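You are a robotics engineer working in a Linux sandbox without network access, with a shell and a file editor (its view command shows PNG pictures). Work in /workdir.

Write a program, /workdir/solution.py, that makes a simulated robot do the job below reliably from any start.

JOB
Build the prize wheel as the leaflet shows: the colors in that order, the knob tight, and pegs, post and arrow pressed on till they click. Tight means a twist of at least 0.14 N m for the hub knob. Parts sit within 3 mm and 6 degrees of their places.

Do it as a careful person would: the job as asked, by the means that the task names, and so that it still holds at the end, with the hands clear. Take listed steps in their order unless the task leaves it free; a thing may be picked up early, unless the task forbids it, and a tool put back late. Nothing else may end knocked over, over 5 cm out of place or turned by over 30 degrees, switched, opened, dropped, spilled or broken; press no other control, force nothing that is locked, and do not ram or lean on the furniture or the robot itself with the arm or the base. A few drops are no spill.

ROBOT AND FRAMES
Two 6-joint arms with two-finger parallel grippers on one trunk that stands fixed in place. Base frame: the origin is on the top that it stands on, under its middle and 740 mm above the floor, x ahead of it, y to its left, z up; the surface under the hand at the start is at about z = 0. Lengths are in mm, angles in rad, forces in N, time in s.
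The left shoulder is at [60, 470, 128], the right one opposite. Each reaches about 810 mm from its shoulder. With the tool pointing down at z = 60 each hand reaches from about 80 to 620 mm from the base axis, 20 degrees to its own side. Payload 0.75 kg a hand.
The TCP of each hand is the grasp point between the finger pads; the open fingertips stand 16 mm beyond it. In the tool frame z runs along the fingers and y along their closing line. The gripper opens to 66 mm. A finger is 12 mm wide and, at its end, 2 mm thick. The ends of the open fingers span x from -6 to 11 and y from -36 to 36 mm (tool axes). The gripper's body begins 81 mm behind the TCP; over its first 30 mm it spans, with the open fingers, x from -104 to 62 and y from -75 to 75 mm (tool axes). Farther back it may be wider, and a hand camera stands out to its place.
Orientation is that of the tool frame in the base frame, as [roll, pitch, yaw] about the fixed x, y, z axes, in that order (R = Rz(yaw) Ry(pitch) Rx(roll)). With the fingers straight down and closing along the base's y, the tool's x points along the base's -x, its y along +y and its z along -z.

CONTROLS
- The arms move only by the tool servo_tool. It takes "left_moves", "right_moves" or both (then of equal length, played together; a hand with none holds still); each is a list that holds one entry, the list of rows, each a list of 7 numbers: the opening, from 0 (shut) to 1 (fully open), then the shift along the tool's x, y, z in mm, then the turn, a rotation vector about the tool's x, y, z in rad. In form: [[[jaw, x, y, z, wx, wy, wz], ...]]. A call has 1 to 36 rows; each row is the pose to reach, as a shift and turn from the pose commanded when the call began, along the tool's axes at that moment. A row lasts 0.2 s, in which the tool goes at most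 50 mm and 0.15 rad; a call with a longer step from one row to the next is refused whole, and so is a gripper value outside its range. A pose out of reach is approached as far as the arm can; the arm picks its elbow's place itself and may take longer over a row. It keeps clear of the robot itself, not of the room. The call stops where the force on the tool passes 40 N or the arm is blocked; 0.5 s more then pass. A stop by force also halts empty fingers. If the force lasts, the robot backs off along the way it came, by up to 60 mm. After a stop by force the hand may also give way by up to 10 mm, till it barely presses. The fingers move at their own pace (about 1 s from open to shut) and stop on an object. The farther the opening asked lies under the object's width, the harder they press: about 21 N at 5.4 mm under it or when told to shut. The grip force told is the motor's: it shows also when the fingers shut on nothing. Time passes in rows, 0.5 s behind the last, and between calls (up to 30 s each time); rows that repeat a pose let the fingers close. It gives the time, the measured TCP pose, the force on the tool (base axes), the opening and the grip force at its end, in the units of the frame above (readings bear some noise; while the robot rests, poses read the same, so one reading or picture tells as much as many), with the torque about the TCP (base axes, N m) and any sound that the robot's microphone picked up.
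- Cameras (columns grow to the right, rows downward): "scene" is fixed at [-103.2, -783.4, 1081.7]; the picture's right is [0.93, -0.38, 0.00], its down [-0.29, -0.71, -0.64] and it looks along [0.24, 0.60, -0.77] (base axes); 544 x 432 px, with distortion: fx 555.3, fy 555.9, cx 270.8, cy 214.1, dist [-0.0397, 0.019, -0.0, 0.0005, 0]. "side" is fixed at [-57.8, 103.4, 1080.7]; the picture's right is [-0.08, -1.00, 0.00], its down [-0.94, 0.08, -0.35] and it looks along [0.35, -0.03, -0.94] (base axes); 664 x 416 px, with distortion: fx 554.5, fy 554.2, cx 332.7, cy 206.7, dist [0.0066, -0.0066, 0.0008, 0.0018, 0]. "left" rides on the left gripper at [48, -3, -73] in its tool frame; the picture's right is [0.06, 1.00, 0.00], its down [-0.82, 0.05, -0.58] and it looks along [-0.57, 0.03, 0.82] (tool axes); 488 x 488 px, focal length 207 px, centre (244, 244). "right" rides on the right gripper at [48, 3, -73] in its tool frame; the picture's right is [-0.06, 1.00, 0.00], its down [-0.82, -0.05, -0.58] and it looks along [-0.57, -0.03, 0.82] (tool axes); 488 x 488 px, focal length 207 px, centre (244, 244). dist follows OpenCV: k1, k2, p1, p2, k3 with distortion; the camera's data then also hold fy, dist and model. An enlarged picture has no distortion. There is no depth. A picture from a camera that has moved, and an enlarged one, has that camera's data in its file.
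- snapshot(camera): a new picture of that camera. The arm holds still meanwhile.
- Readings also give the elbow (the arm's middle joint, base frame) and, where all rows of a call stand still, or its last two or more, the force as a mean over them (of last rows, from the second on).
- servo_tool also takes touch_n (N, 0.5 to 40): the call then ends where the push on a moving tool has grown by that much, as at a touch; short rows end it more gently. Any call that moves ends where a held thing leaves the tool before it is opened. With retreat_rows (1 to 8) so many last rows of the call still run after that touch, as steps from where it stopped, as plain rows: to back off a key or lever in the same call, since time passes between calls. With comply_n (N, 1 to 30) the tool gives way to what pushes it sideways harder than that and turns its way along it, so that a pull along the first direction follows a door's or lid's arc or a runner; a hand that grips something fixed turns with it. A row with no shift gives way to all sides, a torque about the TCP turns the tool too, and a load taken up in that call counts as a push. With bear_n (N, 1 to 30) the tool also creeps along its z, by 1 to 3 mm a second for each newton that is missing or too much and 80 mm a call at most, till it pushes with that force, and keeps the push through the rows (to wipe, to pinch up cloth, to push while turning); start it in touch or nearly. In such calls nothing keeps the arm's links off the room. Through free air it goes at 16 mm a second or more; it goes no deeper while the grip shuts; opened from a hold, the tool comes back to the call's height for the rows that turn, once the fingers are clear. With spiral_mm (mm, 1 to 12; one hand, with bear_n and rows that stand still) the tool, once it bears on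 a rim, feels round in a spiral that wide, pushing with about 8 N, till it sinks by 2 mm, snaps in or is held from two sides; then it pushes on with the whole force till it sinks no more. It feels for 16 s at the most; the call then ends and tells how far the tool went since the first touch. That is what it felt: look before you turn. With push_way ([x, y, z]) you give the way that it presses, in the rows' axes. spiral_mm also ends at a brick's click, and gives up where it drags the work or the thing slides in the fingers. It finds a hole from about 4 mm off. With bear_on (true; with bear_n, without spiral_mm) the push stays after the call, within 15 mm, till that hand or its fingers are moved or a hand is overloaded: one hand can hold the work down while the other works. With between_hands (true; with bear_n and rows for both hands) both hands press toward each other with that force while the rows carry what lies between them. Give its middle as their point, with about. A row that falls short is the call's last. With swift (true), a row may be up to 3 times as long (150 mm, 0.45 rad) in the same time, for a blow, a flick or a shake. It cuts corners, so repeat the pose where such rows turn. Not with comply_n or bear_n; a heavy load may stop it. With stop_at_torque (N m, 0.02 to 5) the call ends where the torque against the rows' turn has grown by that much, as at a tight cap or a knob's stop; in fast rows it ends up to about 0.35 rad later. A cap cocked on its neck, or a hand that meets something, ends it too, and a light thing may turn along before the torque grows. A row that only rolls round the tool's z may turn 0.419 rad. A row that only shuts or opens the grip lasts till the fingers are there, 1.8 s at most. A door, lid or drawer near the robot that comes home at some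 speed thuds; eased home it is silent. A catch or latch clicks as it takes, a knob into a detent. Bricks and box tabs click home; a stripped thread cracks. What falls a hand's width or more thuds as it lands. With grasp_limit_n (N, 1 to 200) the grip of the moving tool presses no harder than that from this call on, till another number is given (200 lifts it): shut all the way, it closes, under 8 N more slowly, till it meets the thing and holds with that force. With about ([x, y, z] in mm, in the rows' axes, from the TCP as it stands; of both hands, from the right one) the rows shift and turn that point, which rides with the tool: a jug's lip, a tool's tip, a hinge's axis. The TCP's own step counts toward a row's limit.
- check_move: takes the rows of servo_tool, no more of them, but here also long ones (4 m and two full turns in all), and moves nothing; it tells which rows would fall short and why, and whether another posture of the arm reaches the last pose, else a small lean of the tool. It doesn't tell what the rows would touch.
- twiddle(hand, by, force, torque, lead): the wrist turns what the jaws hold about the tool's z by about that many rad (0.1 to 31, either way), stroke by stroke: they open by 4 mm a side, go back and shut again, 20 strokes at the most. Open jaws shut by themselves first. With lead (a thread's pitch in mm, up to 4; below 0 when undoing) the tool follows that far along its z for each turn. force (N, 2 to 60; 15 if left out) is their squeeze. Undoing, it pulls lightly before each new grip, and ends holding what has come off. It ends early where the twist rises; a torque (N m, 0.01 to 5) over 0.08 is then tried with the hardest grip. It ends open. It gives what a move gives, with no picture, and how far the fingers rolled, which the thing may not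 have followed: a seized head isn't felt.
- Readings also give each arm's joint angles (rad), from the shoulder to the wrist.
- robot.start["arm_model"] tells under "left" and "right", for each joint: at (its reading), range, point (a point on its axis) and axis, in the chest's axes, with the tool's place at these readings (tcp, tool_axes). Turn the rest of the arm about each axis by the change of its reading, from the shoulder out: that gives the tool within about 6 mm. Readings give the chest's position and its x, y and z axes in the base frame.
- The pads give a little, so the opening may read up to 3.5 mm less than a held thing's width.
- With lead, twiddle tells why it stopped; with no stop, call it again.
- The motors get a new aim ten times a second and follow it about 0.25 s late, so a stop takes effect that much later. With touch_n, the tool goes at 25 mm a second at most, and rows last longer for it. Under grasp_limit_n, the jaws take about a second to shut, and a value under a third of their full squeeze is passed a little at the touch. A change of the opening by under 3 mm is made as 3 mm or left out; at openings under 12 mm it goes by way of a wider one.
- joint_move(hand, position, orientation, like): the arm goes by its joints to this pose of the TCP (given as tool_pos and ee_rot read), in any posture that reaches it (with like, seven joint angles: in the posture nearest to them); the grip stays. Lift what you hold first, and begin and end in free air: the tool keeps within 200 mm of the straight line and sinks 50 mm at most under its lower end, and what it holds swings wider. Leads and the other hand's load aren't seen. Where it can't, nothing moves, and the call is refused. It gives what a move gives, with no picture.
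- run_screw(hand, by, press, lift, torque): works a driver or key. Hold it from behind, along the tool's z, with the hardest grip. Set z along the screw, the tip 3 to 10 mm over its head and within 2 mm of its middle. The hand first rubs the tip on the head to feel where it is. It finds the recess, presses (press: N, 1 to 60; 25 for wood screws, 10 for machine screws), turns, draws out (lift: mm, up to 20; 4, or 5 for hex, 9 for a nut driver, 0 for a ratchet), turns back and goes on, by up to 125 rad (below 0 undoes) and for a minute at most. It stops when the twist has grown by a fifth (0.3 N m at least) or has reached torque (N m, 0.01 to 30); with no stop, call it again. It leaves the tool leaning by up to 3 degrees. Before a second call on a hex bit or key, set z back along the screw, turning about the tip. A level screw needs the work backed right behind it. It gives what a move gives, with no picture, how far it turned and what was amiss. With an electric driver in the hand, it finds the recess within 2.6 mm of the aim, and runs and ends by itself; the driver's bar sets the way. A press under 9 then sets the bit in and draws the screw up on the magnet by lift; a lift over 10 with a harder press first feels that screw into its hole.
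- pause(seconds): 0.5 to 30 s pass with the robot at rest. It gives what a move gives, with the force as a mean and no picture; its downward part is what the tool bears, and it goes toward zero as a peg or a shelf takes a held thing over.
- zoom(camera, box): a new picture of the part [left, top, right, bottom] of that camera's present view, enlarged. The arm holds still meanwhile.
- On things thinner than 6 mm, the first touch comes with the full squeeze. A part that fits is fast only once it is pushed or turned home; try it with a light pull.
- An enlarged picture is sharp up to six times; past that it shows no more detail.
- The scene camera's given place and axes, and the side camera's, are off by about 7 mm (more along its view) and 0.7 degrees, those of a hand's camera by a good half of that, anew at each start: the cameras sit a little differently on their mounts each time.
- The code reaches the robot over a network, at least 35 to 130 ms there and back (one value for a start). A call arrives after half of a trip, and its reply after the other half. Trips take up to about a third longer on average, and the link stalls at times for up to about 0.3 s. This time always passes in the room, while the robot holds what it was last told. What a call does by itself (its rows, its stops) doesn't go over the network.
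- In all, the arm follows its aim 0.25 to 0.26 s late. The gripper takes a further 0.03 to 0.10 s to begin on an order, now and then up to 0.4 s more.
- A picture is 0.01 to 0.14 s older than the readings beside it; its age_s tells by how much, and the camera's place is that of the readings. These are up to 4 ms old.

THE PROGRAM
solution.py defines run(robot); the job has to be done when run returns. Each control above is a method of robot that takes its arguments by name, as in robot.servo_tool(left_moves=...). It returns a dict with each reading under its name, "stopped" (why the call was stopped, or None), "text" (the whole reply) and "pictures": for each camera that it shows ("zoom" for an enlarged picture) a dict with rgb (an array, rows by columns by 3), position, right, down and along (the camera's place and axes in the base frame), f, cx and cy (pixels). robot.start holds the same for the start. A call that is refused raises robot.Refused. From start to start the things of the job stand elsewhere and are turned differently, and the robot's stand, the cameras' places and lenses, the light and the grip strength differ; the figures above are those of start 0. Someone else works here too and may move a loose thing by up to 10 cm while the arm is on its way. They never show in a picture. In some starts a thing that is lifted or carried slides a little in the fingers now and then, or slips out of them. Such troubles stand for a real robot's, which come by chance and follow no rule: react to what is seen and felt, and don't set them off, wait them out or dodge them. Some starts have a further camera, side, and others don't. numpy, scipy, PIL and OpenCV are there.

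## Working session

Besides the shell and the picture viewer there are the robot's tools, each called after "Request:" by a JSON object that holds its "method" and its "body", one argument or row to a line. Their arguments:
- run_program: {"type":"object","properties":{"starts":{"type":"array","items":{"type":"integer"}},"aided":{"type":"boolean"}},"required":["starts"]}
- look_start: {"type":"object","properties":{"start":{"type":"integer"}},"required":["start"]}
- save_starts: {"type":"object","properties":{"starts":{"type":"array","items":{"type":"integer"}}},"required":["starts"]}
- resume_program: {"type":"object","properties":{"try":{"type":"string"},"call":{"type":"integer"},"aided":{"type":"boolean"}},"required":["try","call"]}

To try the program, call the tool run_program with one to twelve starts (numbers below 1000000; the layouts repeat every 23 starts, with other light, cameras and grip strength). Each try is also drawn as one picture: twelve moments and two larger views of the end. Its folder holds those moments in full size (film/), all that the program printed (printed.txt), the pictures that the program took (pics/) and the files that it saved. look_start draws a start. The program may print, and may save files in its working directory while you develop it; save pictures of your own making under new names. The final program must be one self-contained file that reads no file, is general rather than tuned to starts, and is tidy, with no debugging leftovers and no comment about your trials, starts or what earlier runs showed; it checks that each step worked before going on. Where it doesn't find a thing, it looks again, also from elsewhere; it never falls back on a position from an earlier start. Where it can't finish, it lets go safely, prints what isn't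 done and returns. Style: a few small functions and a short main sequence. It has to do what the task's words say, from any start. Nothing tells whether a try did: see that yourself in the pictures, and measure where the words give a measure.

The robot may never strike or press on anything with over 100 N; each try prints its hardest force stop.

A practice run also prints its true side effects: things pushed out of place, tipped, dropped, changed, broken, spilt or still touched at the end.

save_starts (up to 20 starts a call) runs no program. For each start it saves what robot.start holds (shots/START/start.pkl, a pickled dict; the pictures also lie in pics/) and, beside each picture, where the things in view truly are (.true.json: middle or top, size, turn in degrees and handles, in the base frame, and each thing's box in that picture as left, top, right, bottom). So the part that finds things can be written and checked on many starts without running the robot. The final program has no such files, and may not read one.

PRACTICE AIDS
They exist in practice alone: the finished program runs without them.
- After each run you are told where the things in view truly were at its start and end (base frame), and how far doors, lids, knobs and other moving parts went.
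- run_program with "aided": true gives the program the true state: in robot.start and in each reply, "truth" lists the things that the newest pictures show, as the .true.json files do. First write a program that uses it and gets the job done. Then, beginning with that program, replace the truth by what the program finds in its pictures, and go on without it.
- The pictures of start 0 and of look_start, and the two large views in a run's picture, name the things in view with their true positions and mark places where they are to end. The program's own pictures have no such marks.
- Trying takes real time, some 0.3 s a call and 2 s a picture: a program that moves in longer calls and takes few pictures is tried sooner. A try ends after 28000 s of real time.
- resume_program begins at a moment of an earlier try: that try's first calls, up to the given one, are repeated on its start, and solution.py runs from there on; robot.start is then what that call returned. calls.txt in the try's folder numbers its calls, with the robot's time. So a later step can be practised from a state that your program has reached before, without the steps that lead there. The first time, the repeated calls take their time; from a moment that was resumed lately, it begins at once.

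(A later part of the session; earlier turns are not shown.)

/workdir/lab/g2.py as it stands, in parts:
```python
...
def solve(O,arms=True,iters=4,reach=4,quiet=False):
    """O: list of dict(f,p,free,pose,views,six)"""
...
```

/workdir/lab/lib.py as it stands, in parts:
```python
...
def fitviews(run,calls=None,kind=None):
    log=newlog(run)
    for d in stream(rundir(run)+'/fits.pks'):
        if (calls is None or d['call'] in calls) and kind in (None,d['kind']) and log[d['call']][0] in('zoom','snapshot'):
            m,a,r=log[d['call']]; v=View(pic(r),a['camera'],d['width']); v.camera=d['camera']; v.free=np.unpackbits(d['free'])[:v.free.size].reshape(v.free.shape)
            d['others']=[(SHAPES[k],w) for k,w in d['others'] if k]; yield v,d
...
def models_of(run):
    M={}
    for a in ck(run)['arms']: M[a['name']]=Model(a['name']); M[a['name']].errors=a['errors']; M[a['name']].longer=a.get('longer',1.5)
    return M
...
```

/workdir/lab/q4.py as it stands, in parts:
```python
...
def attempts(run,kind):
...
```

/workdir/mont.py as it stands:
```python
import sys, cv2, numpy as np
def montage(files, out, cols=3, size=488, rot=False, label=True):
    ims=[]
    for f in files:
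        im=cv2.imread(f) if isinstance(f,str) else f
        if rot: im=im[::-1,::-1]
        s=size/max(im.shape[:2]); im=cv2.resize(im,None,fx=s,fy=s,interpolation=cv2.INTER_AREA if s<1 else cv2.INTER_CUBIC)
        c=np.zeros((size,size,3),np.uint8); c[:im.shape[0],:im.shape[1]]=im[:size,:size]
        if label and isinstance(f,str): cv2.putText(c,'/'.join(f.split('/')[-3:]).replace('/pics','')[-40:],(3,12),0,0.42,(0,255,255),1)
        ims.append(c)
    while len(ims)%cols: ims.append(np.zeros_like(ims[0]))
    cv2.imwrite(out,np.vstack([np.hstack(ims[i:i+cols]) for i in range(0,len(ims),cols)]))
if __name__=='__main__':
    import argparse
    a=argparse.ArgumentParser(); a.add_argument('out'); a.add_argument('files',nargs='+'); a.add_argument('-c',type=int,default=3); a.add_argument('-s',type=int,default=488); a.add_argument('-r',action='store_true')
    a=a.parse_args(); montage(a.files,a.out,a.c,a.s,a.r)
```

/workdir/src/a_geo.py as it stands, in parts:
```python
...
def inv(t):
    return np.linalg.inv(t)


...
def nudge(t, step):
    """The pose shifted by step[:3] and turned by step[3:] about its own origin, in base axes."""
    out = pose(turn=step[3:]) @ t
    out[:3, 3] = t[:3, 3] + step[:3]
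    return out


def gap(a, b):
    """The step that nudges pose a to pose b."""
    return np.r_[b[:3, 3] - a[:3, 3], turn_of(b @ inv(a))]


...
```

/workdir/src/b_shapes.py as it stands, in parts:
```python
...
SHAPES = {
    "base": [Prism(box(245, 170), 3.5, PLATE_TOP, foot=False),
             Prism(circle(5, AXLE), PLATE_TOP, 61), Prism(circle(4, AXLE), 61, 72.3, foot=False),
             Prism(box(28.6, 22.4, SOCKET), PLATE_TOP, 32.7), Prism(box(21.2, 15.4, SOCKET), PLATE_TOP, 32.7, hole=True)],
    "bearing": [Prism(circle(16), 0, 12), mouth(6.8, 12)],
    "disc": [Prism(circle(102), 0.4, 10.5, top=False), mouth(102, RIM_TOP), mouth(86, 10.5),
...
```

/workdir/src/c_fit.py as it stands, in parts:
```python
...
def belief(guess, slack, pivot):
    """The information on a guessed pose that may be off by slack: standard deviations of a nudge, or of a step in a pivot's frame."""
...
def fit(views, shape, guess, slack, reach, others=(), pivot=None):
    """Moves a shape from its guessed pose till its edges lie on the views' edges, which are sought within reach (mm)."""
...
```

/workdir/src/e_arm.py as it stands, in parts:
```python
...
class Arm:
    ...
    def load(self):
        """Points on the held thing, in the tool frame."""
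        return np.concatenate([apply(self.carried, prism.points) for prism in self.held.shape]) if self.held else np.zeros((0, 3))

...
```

```bash
cd /workdir/lab; for k in post arrow; do python3 q4.py $k 037_start0 037_start8 037_start9 038_start24 038_start28 038_start33 | sed 's/  */ /g;s/\[ /[/g' | grep -v array; echo; done; grep -h -A1 sigma ../runs/038_start28/dbg.txt | tail -2;  grep -h touch ../runs/03[78]*/dbg.txt
```

```text
 992 l 24 el 84 OK land [0.7 0.6 13.3] 9N [-0.4 -0.1 1.6] raw [-0.1 -0.2 -1.3] exp [-1.2 0.5 0.2]
 1044 l 14 el 73 OK land [-0.7 -0.6 5.3] 9N [-1.2 -0.9 1.8] raw [0.5 -0.1 -0.2] exp [0.2 -0.1 0.1]
 991 r 0 el 70 -- land [-1.1 0.7 14.7] 9N [-0.9 0.7 14.5] raw [-0.3 -0.6 -2.4] exp [0.3 -0.4 -0.4]
 1017 r 0 el 70 -- land [-0.9 1. 14.5] 9N [-0.5 1. 14.2] raw [-0. -0.6 -1.2] exp [0.5 -0.4 -0.3]
 1039 r 0 el 70 -- land [0.3 -1.2 14.4] 9N [0.4 -1.1 14.3] raw [-0.5 -0.6 -1. ] exp [0.6 -0.4 -0.3]
 1057 r 0 el 70 -- land [1.2 -0.8 15.7] 9N [1.3 -0.8 15.7] raw [-1. -1. -0.7] exp [0.7 -0.4 -0.2]
 1070 r 0 el 70 OK land [0. 1.8 11.7] 9N [-0.3 1.9 3.4] raw [-0.5 -1. -1.2] exp [0.9 -0.5 -0.6]
 1020 l 15 el 81 OK land [-0.1 0. 14. ] 9N [1.4 -0.5 2. ] raw [-0.5 0.8 -0.9] exp [0.3 0.8 0.1]
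 1432 r 4 el 45 -- land [1.1 -0.4 13.9] 9N [1.1 -0.4 14. ] raw [-1.5 0.8 -0.4] exp [-1.4 -0.6 -0.8]
 1457 r 4 el 45 OK land [0.5 -1. 14.5] 9N [1.2 -0.1 10.4] raw [-0.8 0.7 -0.5] exp [-1.3 -0.4 -0.8]
 1463 r 4 el 46 -- land [0.2 -0.1 14.6] 9N [0.3 0.1 14.6] raw [-1.1 -1.1 0.2] exp [-1.3 -0.4 -0.5]
 1479 r 4 el 46 -- land [0.4 -0.5 14.9] 9N [0.4 -0.6 14.9] raw [-0.8 -0.9 -0.2] exp [-1. -0.3 -0.8]
 1494 r 4 el 45 -- land [1.1 -1.1 15. ] 9N [1.1 -1.1 15. ] raw [-1.4 -0.8 -1.1] exp [-1.3 -0.4 -0.8]
 1510 r 4 el 46 -- land [0.9 -0.1 14.9] 9N [0.9 -0. 15. ] raw [-1.5 -1.1 0.2] exp [-1.3 -0.3 -0.7]
 1523 r 4 el 46 OK land [0.6 1.1 12. ] 9N [0.5 1.1 8.6] raw [-1.2 -0.9 0. ] exp [-1.2 -0.3 -0.8]

 1091 r 0 el 63 -- land [0.1 -0.5 9.6] 9N [0.1 -0.6 9.6] raw [-1.2 -0.3 -0.8] exp [-1.4 -0.2 -0.8]
 1104 r 0 el 63 OK land [1. -0.5 9.1] 9N [1. 0.3 3.5] raw [-1. -0.3 -1.1] exp [-1.4 -0.2 -0.9]
 1091 l 21 el 67 OK land [0.3 -0.2 8.5] 9N [1.3 0.1 2.4] raw [-0.7 -0.2 -0.2] exp [-0.2 -0.3 0.3]
 1150 r 0 el 66 -- land [0.2 0. 8. ] 9N [0.4 0.2 7.8] raw [-0.7 -0.9 1.1] exp [0.1 -0.3 -0.3]
 1164 r 0 el 66 OK land [0.6 0.9 2.3] 9N [0.7 1.1 1.6] raw [-0.6 -1.1 0.7] exp [0.2 -0.3 -0.4]
 1048 l 9 el 86 -- land [0.4 -0.1 9.3] 9N [-0.6 0.1 4.4] raw [0.3 -0.3 0. ] exp [0.4 -0.2 -0.6]
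 1068 l 9 el 86 -- land [-0.1 0.7 8.6] 9N [-0.3 0.7 8.4] raw [0.4 -0.3 0.1] exp [0.5 -0.2 -0.4]
 1086 l 9 el 86 -- land [-0.3 1.6 8.1] 9N [-0.5 1.1 7.9] raw [0.4 -0.6 -0.2] exp [0.5 -0.1 -0. ]
 1105 l 9 el 86 -- land [-1.7 -0.2 9.6] 9N [-1.7 -0.2 9.4] raw [0.5 -0.6 0.6] exp [0.5 -0.4 -0.5]
 1124 l 9 el 86 -- land [1. -0.2 9.2] 9N [1. -0.3 9.1] raw [0.6 -0.2 1.8] exp [0.5 -0.3 -0.1]
 1136 l 9 el 86 -- land [0.7 0.3 9.1] 9N [0.5 0.3 8.9] raw [0.6 -0.4 1.4] exp [0.5 -0.3 -0.3]
 1195 l 3 el 77 -- land [-0. 0.4 9.1] 9N [0.1 0.4 9. ] raw [-0.4 0.9 0.8] exp [0.1 0.4 -0.1]
 1212 l 3 el 77 -- land [-0.7 -0.6 9. ] 9N [-0.7 -0.6 9. ] raw [-0.6 0.6 0.7] exp [0.1 0.4 -0.2]
 1227 l 3 el 77 OK land [0.9 -0.6 4.6] 9N [0.7 -0.5 1.6] raw [-0.3 0.6 -0.1] exp [0.3 0.5 -0.5]
 1553 r 0 el 62 OK land [1.1 -0.6 7. ] 9N [1.1 -0.9 3.1] raw [-1.9 1.1 1.4] exp [-0.9 -0.3 -0.9]
 1578 l 39 el 23 -- land [-0.7 -0. 9.4] 9N [-0.8 0.1 9.2] raw [-0.8 -0.6 0.5] exp [-0.4 -0.4 0.5]
 1612 l 39 el 23 -- land [1. -0.8 9.2] 9N [0.7 -0.8 9.1] raw [0. -0.5 0.5] exp [-0.2 -0.4 1.1]
 1641 l 39 el 23 -- land [0.5 1.9 9.7] 9N [0.4 1.8 9.6] raw [-0.2 -0.6 0.6] exp [-0.3 -0.4 1.1]
 1653 l 39 el 23 -- land [-0.4 0.4 9.6] 9N [-1.7 0.4 8.5] raw [-0.9 -0.8 0.4] exp [-0.1 -0.5 0.9]
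 1668 l 39 el 23 -- land [0.5 -1.9 9.7] 9N [0.1 -2.2 9.7] raw [-0.4 -0.7 0.3] exp [-0.1 -0.5 1. ]
 1687 l 39 el 24 -- land [2. 0.1 9.8] 9N [1.8 -0. 9.6] raw [0.7 -0.6 0.4] exp [0. -0.4 1. ]
 1759 r 0 el 64 -- land [1.1 -0.3 8.9] 9N [1.2 -0.2 8.7] raw [-1.5 -0.7 0.9] exp [-0.7 -0.2 -0.9]
 1773 r 0 el 64 -- land [0.6 -0.7 9.3] 9N [0.6 -0.7 9.2] raw [-2.4 -1. 2. ] exp [-0.9 -0.2 -0.8]
 1786 r 0 el 63 -- land [1.5 -1.7 9.7] 9N [1.6 -1.7 9.6] raw [-1.8 -1.6 0.9] exp [-1. -0.2 -1. ]
 1799 r 0 el 63 -- land [1.3 1.5 8.8] 9N [1.3 1.4 8.8] raw [-2.2 -1.1 1.6] exp [-0.8 -0.2 -0.9]
 1814 r 0 el 63 -- land [-0.4 0.9 9.6] 9N [-0.4 0.9 9.6] raw [-2. -1. 1.1] exp [-0.7 -0.2 -1.2]
 1827 r 0 el 64 -- land [0. -0.6 9.8] 9N [0.2 -0.6 9.7] raw [-2.2 -0.6 1.9] exp [-0.8 -0.1 -0.9]
 1919 r 27 el 50 -- land [-0.5 -0.9 9.1] 9N [-0.6 -1. 9. ] raw [0.1 0.7 0. ] exp [0.4 0.2 -0.9]
 1937 r 27 el 50 -- land [-0.7 2. 9.6] 9N [-0.8 2.1 9.6] raw [0.4 0.7 0.2] exp [0.5 0.2 -0.8]
 1951 r 27 el 50 -- land [-2.3 1. 9.5] 9N [-2.3 1.1 9.4] raw [0.8 0.4 -0.5] exp [0.3 0.1 -0.7]
 1971 r 27 el 50 OK land [-1. -1.4 4.2] 9N [-1.2 -1.5 3.2] raw [0.2 0.4 0.1] exp [0.5 0.1 -0.8]

  55 sigma [[0.47 0.52 0.45]
 [0.2  0.45 0.35]]
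 101 touch right [ 330 -120] 2.45 5 [-5.4, -6.7, 10.3]
 107 touch left [315 225] 1.05 5 [-3.5, 4.9, 13.8]
  73 touch right [ 270 -225] 3.07 5 [-5.4, -6.0, 16.1]
  80 touch left [315 120] 0.25 4 [-3.2, 3.0, 15.8]
  62 touch right [ 255 -120] 2.14 5 [-2.3, 1.0, 12.5]
  68 touch left [255  75] 1.4 5 [-6.0, 10.4, 9.4]
  69 touch right [ 300 -165] 2.04 5 [-2.5, -4.0, 13.0]
  76 touch left [270 180] 0.99 4 [-4.2, 7.0, 20.0]
  63 touch right [ 240 -135] 2.86 5 [-2.3, -3.5, 18.2]
  69 touch left [345 195] 1.09 5 [-1.3, 1.1, 13.2]
  64 touch right [ 240 -165] 1.96 5 [-4.4, -7.8, 12.7]
  70 touch left [285 150] 1.06 5 [-2.6, 3.7, 11.9]
  64 touch right [ 450 -150] 3.59 5 [-12.5, -8.8, 9.4]
  71 touch left [315 105] -0.53 4 [-5.7, 9.4, 12.1]
  72 touch right [ 210 -135] 2.96 5 [-2.8, -9.4, 11.1]
  79 touch left [330 135] 0.19 4 [-2.1, 3.8, 15.0]
```

```bash
cd /workdir/lab; cat > q5.py <<'E'
from q4 import *
RUNS='037_start0 037_start8 037_start9 038_start24 038_start28 038_start33'.split()
D={}
for kind in ('peg','post','arrow'):
    D[kind]=[]
    for run in RUNS:
        A=[a for a in attempts(run,kind) if not a['hold'][2] and len(a['P'])>1]; F={}; M=models_of(run)
        for v,d in fitviews(run,[a['hold'][0] for a in A],kind): F.setdefault(d['call'],(v,d))
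        for a in A:
            v,d=F[a['hold'][0]]; a['v']=v; a['d']=d; a['run']=run; a['tool']=v.camera@inv(M[a['arm']].mount); a['car']=a['tool']@nudge(inv(a['tool'])@d['guess'],a['hold'][1]); D[kind].append(a)
pickle.dump(D,open('../tmp/ins.pkl','wb'))
E
python3 q5.py; cat > q6.py <<'E'
from lib import *
from scipy.stats import norm as ND
D=pickle.load(open('../tmp/ins.pkl','rb'))
def score(kind,est,show=False):
    rows=[]
    for a in D[kind]:
        if kind=='peg' and a['el']<5: continue
        e=(inv(a['car'])@est(a))[:3,3]; went=a['ok'] or (kind=='arrow' and a['P'][2][2]<5)
        p=a['P'][2] if went and len(a['P'])>2 else a['P'][0]
        if kind=='peg' and not a['ok'] and len(a['P'])>3: continue
        rows.append((*(a['R']@(p+e))[:2],went))
    rows=np.array(rows); ok=rows[:,2]>0
    best=max((sum(np.log(np.clip(np.where(ok,P,1-P),0.02,1))),w,s) for w in (0.4,0.6,0.8,1.0,1.3,1.6) for s in (0.3,0.45,0.6,0.8,1.1) for P in [np.prod(ND.cdf((w-rows[:,:2])/s)-ND.cdf((-w-rows[:,:2])/s),1)])
    return 'LL %.1f w %.1f s %.2f mean %s sd %s'%(*best,rows[ok,:2].mean(0).round(2),rows[ok,:2].std(0).round(2))
if __name__=='__main__':
  for kind in D:
    for a in D[kind]: d=a['d']; a['fit']=fit([a['v']],SHAPES[kind],d['guess'],d['slack'],d['reach'],pivot=d['pivot'])
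    for N,sl in [(2,(0.7,1,0.7,0.015,0.015,0.05)),(6,(0.7,1,0.7,0.015,0.015,0.05)),(20,(0.7,1,0.7,0.015,0.015,0.05)),(60,(0.7,1,0.7,0.015,0.015,0.05)),(6,(1.2,1.5,1.2,0.03,0.02,0.05)),(20,(1.2,1.5,1.2,0.03,0.02,0.05)),(20,(0.7,1.5,0.7,0.04,0.03,0.05)),(1e5,(1,1,1,1,1,1))]:
        def est(a):
            f=a['fit']; g=a['d']['guess']; info=f.info*N/f.count; pr=belief(g,sl,a['d']['pivot'])
            return nudge(g,np.linalg.solve(info+pr,info@gap(g,f.pose)))
        print(kind,N,sl,score(kind,est))
E
python3 q6.py
```

```text
peg 2 (0.7, 1, 0.7, 0.015, 0.015, 0.05) LL -28.3 w 1.6 s 0.80 mean [ 0.01 -0.17] sd [0.71 0.9 ]
peg 6 (0.7, 1, 0.7, 0.015, 0.015, 0.05) LL -23.3 w 1.6 s 0.60 mean [-0.17 -0.18] sd [0.73 0.9 ]
peg 20 (0.7, 1, 0.7, 0.015, 0.015, 0.05) LL -22.8 w 1.6 s 0.60 mean [-0.41 -0.18] sd [0.84 0.89]
peg 60 (0.7, 1, 0.7, 0.015, 0.015, 0.05) LL -27.1 w 1.6 s 0.80 mean [-0.56 -0.18] sd [0.96 0.89]
peg 6 (1.2, 1.5, 1.2, 0.03, 0.02, 0.05) LL -22.8 w 1.6 s 0.60 mean [-0.4  -0.18] sd [0.84 0.89]
peg 20 (1.2, 1.5, 1.2, 0.03, 0.02, 0.05) LL -28.0 w 1.6 s 0.80 mean [-0.58 -0.18] sd [0.98 0.89]
peg 20 (0.7, 1.5, 0.7, 0.04, 0.03, 0.05) LL -21.1 w 1.6 s 0.60 mean [-0.33 -0.18] sd [0.79 0.89]
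peg 100000.0 (1, 1, 1, 1, 1, 1) LL -24.7 w 1.6 s 0.60 mean [-0.54 -0.18] sd [0.95 0.89]
post 2 (0.7, 1, 0.7, 0.015, 0.015, 0.05) LL -8.1 w 1.0 s 0.60 mean [-0.18  0.19] sd [0.73 0.59]
post 6 (0.7, 1, 0.7, 0.015, 0.015, 0.05) LL -7.1 w 1.0 s 0.45 mean [-0.19  0.15] sd [0.66 0.6 ]
post 20 (0.7, 1, 0.7, 0.015, 0.015, 0.05) LL -6.7 w 1.0 s 0.45 mean [-0.19  0.12] sd [0.63 0.6 ]
post 60 (0.7, 1, 0.7, 0.015, 0.015, 0.05) LL -6.5 w 1.0 s 0.45 mean [-0.21  0.12] sd [0.62 0.61]
post 6 (1.2, 1.5, 1.2, 0.03, 0.02, 0.05) LL -6.7 w 1.0 s 0.45 mean [-0.19  0.13] sd [0.64 0.6 ]
post 20 (1.2, 1.5, 1.2, 0.03, 0.02, 0.05) LL -6.5 w 1.0 s 0.45 mean [-0.2   0.12] sd [0.62 0.61]
post 20 (0.7, 1.5, 0.7, 0.04, 0.03, 0.05) LL -6.5 w 1.0 s 0.45 mean [-0.18  0.11] sd [0.62 0.61]
post 100000.0 (1, 1, 1, 1, 1, 1) LL -6.5 w 1.0 s 0.45 mean [-0.22  0.12] sd [0.61 0.61]
arrow 2 (0.7, 1, 0.7, 0.015, 0.015, 0.05) LL -9.7 w 0.6 s 0.30 mean [ 0.12 -0.16] sd [0.44 0.44]
arrow 6 (0.7, 1, 0.7, 0.015, 0.015, 0.05) LL -9.8 w 0.6 s 0.30 mean [ 0.06 -0.15] sd [0.43 0.42]
arrow 20 (0.7, 1, 0.7, 0.015, 0.015, 0.05) LL -9.4 w 0.6 s 0.30 mean [-0.02 -0.14] sd [0.45 0.41]
arrow 60 (0.7, 1, 0.7, 0.015, 0.015, 0.05) LL -8.9 w 0.6 s 0.30 mean [-0.08 -0.14] sd [0.48 0.41]
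arrow 6 (1.2, 1.5, 1.2, 0.03, 0.02, 0.05) LL -9.3 w 0.6 s 0.30 mean [-0.01 -0.14] sd [0.44 0.41]
arrow 20 (1.2, 1.5, 1.2, 0.03, 0.02, 0.05) LL -8.8 w 0.6 s 0.30 mean [-0.08 -0.13] sd [0.47 0.41]
arrow 20 (0.7, 1.5, 0.7, 0.04, 0.03, 0.05) LL -9.7 w 0.6 s 0.30 mean [-0.02 -0.14] sd [0.48 0.41]
arrow 100000.0 (1, 1, 1, 1, 1, 1) LL -9.3 w 0.6 s 0.30 mean [-0.16 -0.14] sd [0.55 0.4 ]
```

```bash
cd /workdir && ls && wc -l src/*.py
```

```text
bak
build.sh
d.sh
dev
lab
mont.py
names.py
pics
resume.sh
runs
shots
solution.py
src
start0
sub.py
tmp
  109 src/a_geo.py
  128 src/b_shapes.py
  170 src/c_fit.py
   76 src/d_model.py
  203 src/e_arm.py
  227 src/f_find.py
  132 src/g_room.py
  125 src/h_plan.py
  191 src/i_bench.py
  286 src/j_hands.py
  146 src/k_steps.py
  154 src/l_main.py
 1947 total
```

```bash
cd /workdir && cat src/k_steps.py src/l_main.py
```

```text
# ---------------------------------------------------------------- putting a part on its seat

# how far to shift a part sideways, in turn, when it does not go in
MISSES = [(0, 0), (0, 0), *ring(1.1, 4), (0, 0), (0, 0), *ring(1.5, 4, 0.8), (0, 0), *ring(2.5, 5)]


def height_over(arm, seat):
    return apply(inv(seat), (arm.tool @ arm.carried)[:3, 3])[2]


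def press_home(arm, seat):
    """Pushes the held thing down from a hover, harder step by step while it gives; tells whether it clicked home."""
    entry, heights = ENTRY[arm.held.kind], []
    arm.dip(height_over(arm, seat) - entry + 4)
    for push in range(3, 34, 3):
        arm.bear(push)
        heights.append(height_over(arm, seat))
        dbg('  push', push, apply(inv(seat), (arm.tool @ arm.carried)[:3, 3]), arm.reply[arm.name + '_force'])  #D
        stuck = push >= 9 and heights[-1] > min(entry - 4, max(heights[0] - 1.2, 4))
        if arm.clicked or stuck or heights[-1] < -3.5:
            break
    arm.bear(0)
    return arm.clicked


def slide_home(arm, seat):
    """Lowers the held thing from a hover; tells whether it went down to where it rests."""
    kind = arm.held.kind
    entry, rest = ENTRY[kind], THREAD if kind == "knob" else 0
    for depth in (5, 4, 3):
        arm.dip(depth)
        dbg('  dip', apply(inv(seat), (arm.tool @ arm.carried)[:3, 3]), arm.reply[arm.name + '_force'])  #D
        if height_over(arm, seat) < entry - 2.5:
            break
    else:
        return False
    if entry - rest > 10:
        arm.glide(raised(seat, -2) @ inv(arm.carried), 3)
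    if height_over(arm, seat) > rest + 0.5:
        arm.dip(3)
    dbg('  down', apply(inv(seat), (arm.tool @ arm.carried)[:3, 3]), arm.reply[arm.name + '_force'])  #D
    return height_over(arm, seat) < rest + 2.5


def insert(bench, arm, parent, seat):
    """Brings the held thing over its seat and tries, looking anew each time, till it is home."""
    thing, entry = arm.held, ENTRY[arm.held.kind]

    def tool(height):
        return raised(parent.pose @ seat, height) @ inv(arm.carried)

    def make_sure_of_hold():
        if not check_hold(arm) or bench.room().spare(apply(tool(0), np.r_[finger_points(arm.width), BODY]), 0) < -4:
            raise Trouble(f"the {thing} sits badly in the hand")

    for _ in range(6):
        bench.travel(arm, tool(entry))
        make_sure_of_hold()
        views = [look_past(arm, parent.middle, 330)]
        if not locate(bench, views, parent, 3) and thing.kind != "disc":
            raise Trouble(f"the {parent} is not where it was")
        come_down(arm, tool(entry + 12))
        make_sure_of_hold()
        locate(bench, views + [look_past(arm, apply(parent.pose @ seat, Z * entry), 110)], parent, 1)
        arm.hover(pose((*MISSES[thing.tries % len(MISSES)], 0)) @ tool(entry), arm.carried[:3, 3], 0.45)
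        if (press_home if thing.kind in SNAP_FITS else slide_home)(arm, parent.pose @ seat):
            return
        thing.tries += 1
        dbg('RETRY', thing)  #D
    raise Trouble(f"the {thing} does not go in")


def confirm(bench, arm, thing):
    """Checks by a picture that a part that was let go is on its seat."""
    parent, seat = thing.seat
    views = [arm.look(apply(parent.pose @ seat, extent(thing.kind)[0]), extent(thing.kind)[1] + 60)]
    thing.parent, thing.place = parent, raised(seat, thing.thread)
    locate(bench, views, parent, 1)
    if not check_seat(bench, views, thing):
        raise Trouble(f"the {thing} is not on its seat")


# ---------------------------------------------------------------- screwing the knob on

THREAD, PITCH, STROKE = 7.4, 1.25, 2.8
# the wrist's torque when the knob is tight, with a margin for the joint's friction
TIGHT = 0.31


def knob_hold(arm, knob):
    """The tool's pose deep on the mounted knob, with the wrist turned back; None out of reach."""
    place = apply(knob.parent.pose @ knob.seat[1], Z * (max(knob.thread, 0) + 16))
    q = arm.model.joints(pose(place) @ DOWN)
    return None if strain(arm, q) == np.inf else arm.model.tool(np.r_[q[:5], -STROKE])


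def regrip(arm, knob):
    """Opens the fingers, turns the wrist back and shuts them on the knob."""
    arm.follow([arm.command()] * 2)
    arm.grip(46)
    arm.roll(-STROKE)
    arm.hover(raised(knob_hold(arm, knob), -3.5), np.zeros(3), 0.8)
    arm.grip(0)


def stroke(arm, knob):
    """Turns the knob, pushing it down, till the wrist's end or till the fingers slip; tells whether it got tight."""
    slips = 0
    while arm.goal[5] < STROKE - 0.05 and slips < 3:
        if arm.width < 28:
            raise Trouble("the knob slipped out of the fingers")
        gently = min(0.03 + 0.3 * (arm.goal[5] + STROKE), 0.15)
        step = min(1.4 if knob.thread > 1.2 else gently, STROKE - arm.goal[5])
        arm.roll(arm.goal[5] + step, 0.3, push=7)
        knob.thread -= PITCH * step / (2 * np.pi)
        twist = -forward(arm.name, arm.q)[:3, 2] @ arm.reply[arm.name + "_moment"]
        dbg('  roll', knob.thread, twist, arm.width, arm.tool[:3, 3]) if twist > 0.12 or arm.goal[5] > STROKE - 0.05 else 0  #D
        if twist > TIGHT:
            return True
        slips += twist > 0.17
    return False


def tighten(bench, knob):
    """Runs the knob down its thread, stroke by stroke, till it is tight and a look shows it down on the hub."""
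    arms = [arm for arm in bench.arms if knob_hold(arm, knob) is not None]
    if not arms:
        raise Trouble("the knob is out of reach")
    arm = min(arms, key=lambda arm: strain(arm, arm.model.joints(knob_hold(arm, knob))))
    arm.jaw = 46
    bench.travel(arm, knob_hold(arm, knob))
    locate(bench, [arm.look(knob.middle, 330)], knob.parent, 3)
    come_down(arm, raised(knob_hold(arm, knob), 4))
    for _ in range(14):
        regrip(arm, knob)
        if stroke(arm, knob):
            break
    else:
        raise Trouble("the knob does not get tight")
    arm.relax()
    let_go(arm, 10)
    knob.thread = 0
    confirm(bench, arm, knob)
    knob.tight = knob.thread == 0


# ---------------------------------------------------------------- the job

ORDER = "bearing", "disc", "knob", "wedge", "peg", "post", "arrow"


def pocket(bench, wedge):
    """A wedge's place on the disc: its colour keeps the angle that the leaflet gives it."""
    mounted = next((other for other in bench.all("wedge") if other.parent), None)
    turn = yaw_of(mounted.place) - bench.colours[mounted.colour] if mounted else -SIXTH * round(yaw_of(bench.all("disc")[0].place) / SIXTH)
    angle = bench.colours[wedge.colour] + turn
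    return flat(0, 0, angle - wrap(angle - SIXTH / 2, SIXTH)) @ pose((WEDGE_RADIUS, 0, POCKET_FLOOR))


def seats_of(bench, thing):
    """What a part goes on, and the poses there in which it may be let go."""
    base, disc = bench.all("base")[0], bench.all("disc")[0]
    if thing.kind == "wedge":
        return disc, [pocket(bench, thing) @ pose((26.3, 0, 0.3), Y * 0.1) @ pose(-X * 25.5)]
    if thing.kind == "peg":
        free = [stud for stud in STUDS if all(norm(peg.place[:2, 3] - stud) > 5 for peg in bench.all("peg") if peg.parent)]
        return disc, [flat(*stud, yaw, RIM_TOP) for stud in free for yaw in TURNS[::1 + (len(free) > 2)]]
    if thing.kind == "knob":
        return disc, [flat(0, 0, yaw, 30.8) for yaw in TURNS]
    spot, yaws, height = {"bearing": (AXLE, TURNS, PLATE_TOP), "disc": (AXLE, TURNS[::4], DISC_HEIGHT),
                          "post": (SOCKET, (0, np.pi), PLATE_TOP), "arrow": (SOCKET, (np.pi,), 72.5)}[thing.kind]
    return base, [flat(*spot, yaw, height) for yaw in yaws]


def mount(bench, thing):
    """Puts a part on its seat, or else where a hand can take it better."""
    parent, seats = (None, []) if thing.in_the_way else seats_of(bench, thing)
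    arm, grip, target, final = approach(bench, thing, [parent.pose @ seat for seat in seats])
    thing.shunned.append((arm, grip))
    take(arm, thing, grip)
    if not final:
        set_down(bench, arm, target)
        thing.shunned.pop()
        return
    seat = inv(parent.pose) @ target
    thing.seat, thing.thread = (parent, pocket(bench, thing) if thing.kind == "wedge" else seat), THREAD * (thing.kind == "knob")
    try:
        insert(bench, arm, parent, seat)
    except Trouble:
        if not arm.clicked:
            raise
    if thing.kind in SNAP_FITS:
        arm.held, (thing.parent, thing.place) = None, thing.seat
    let_go(arm, RELEASE[thing.kind] - 1)
    if thing.kind not in SNAP_FITS:
        confirm(bench, arm, thing)


def mark_hemmed_parts(bench):
    """Marks the parts that lie so near the base that the wheel would get in the hand's way."""
    hub = apply(bench.all("base")[0].pose, (*AXLE, 0))
    for thing in bench.things:
        if thing.kind in ORDER[2:] and norm(thing.middle - hub) < 230:
            gone = [other for other in bench.things if other.kind in ORDER[:ORDER.index(thing.kind) + 1]]
            now, later = (min((cost + grip.cost for (_, grip), (cost, _) in pick_options(room, bench.arms, thing).items()), default=np.inf)
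                          for room in (bench.room(thing), bench.room_with_wheel(*gone)))
            thing.in_the_way = later > now + 3
            dbg('hemmed', thing, now, later) if later > now + 1 else 0  #D


def next_part(bench):
    """The part whose turn it is; None when all are on."""
    for thing in bench.things:
        if thing.in_the_way:
            return thing
    for kind in ORDER:
        for yaw in (0.4, -0.4, 1.2, None):
            if len(bench.all(kind)) == PARTS[kind] and (bench.colours or kind != "wedge"):
                break
            if yaw is None:
                raise Trouble(f"a {kind} was not found" if bench.colours else "the leaflet was not found")
            bench.views = survey(bench, SURVEY + SECOND_SURVEY, 240, yaw)
            find_parts(bench, True)
        waiting = [thing for thing in bench.all(kind) if not thing.parent or (kind == "knob" and not thing.tight)]
        if waiting:
            return min(waiting, key=lambda thing: thing.troubles)
    return None


def recover(bench, thing, trouble):
    """Gets ready for another try at a part."""
    print(f"trouble with the {thing}: {trouble}")
    dbg('TROUBLE', trouble)  #D
    checkpoint(bench, 'trouble')  #D
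    thing.troubles += 1
    thing.in_the_way &= thing.troubles < 3
    if isinstance(trouble, Hemmed):
        loose = [other for other in bench.things if other.kind in ORDER and not other.parent and other is not thing]
        for other in sorted(loose, key=lambda other: (other.troubles, norm(other.middle - thing.middle))):
            if norm(other.middle - thing.middle) < 80 + extent(other.kind)[1] / 2:
                other.in_the_way, thing.in_the_way = True, False
                break
    for _ in range(3):
        try:
            free_hands(bench)
            look_over(bench, [thing] * (thing.kind not in SNAP_FITS))
            if not thing.parent and not verify(bench, thing):
                find_again(bench, thing)
            return
        except Trouble as further:
            print("and then:", further)
            dbg('FURTHER', further)  #D
    raise trouble


def build(bench):
    for _ in range(80):
        thing = next_part(bench)
        if thing is None:
            look_over(bench, bench.all("wedge"))
            thing = next_part(bench)
        if thing is None or thing.troubles > 7:
            return
        try:
            (tighten if thing.parent else mount)(bench, thing)
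            if thing.kind == "wedge" and all(wedge.parent for wedge in bench.all("wedge")):
                look_over(bench, bench.all("wedge"))
            checkpoint(bench, str(thing))  #D
        except Trouble as trouble:
            recover(bench, thing, trouble)


def finish(bench):
    """Brings the hands clear and tells what is not done."""
    for arm in bench.arms:
        try:
            if arm.held:
                lower_and_let_go(bench, arm, arm.tool)
            bench.park(arm)
        except Trouble as trouble:
            print(trouble)
    for kind in ORDER:
        count = PARTS[kind] - sum(thing.parent is not None and (kind != "knob" or thing.tight) for thing in bench.all(kind))
        if count:
            print(f"not done: {count} x {kind}")


def run(robot):
    robot = Tap(robot)  #D
    bench = Bench(robot)
    try:
        get_to_know(bench)
        mark_hemmed_parts(bench)
        checkpoint(bench, 'known')  #D
        build(bench)
    except Trouble as trouble:
        print("giving up:", trouble)
    finish(bench)
```

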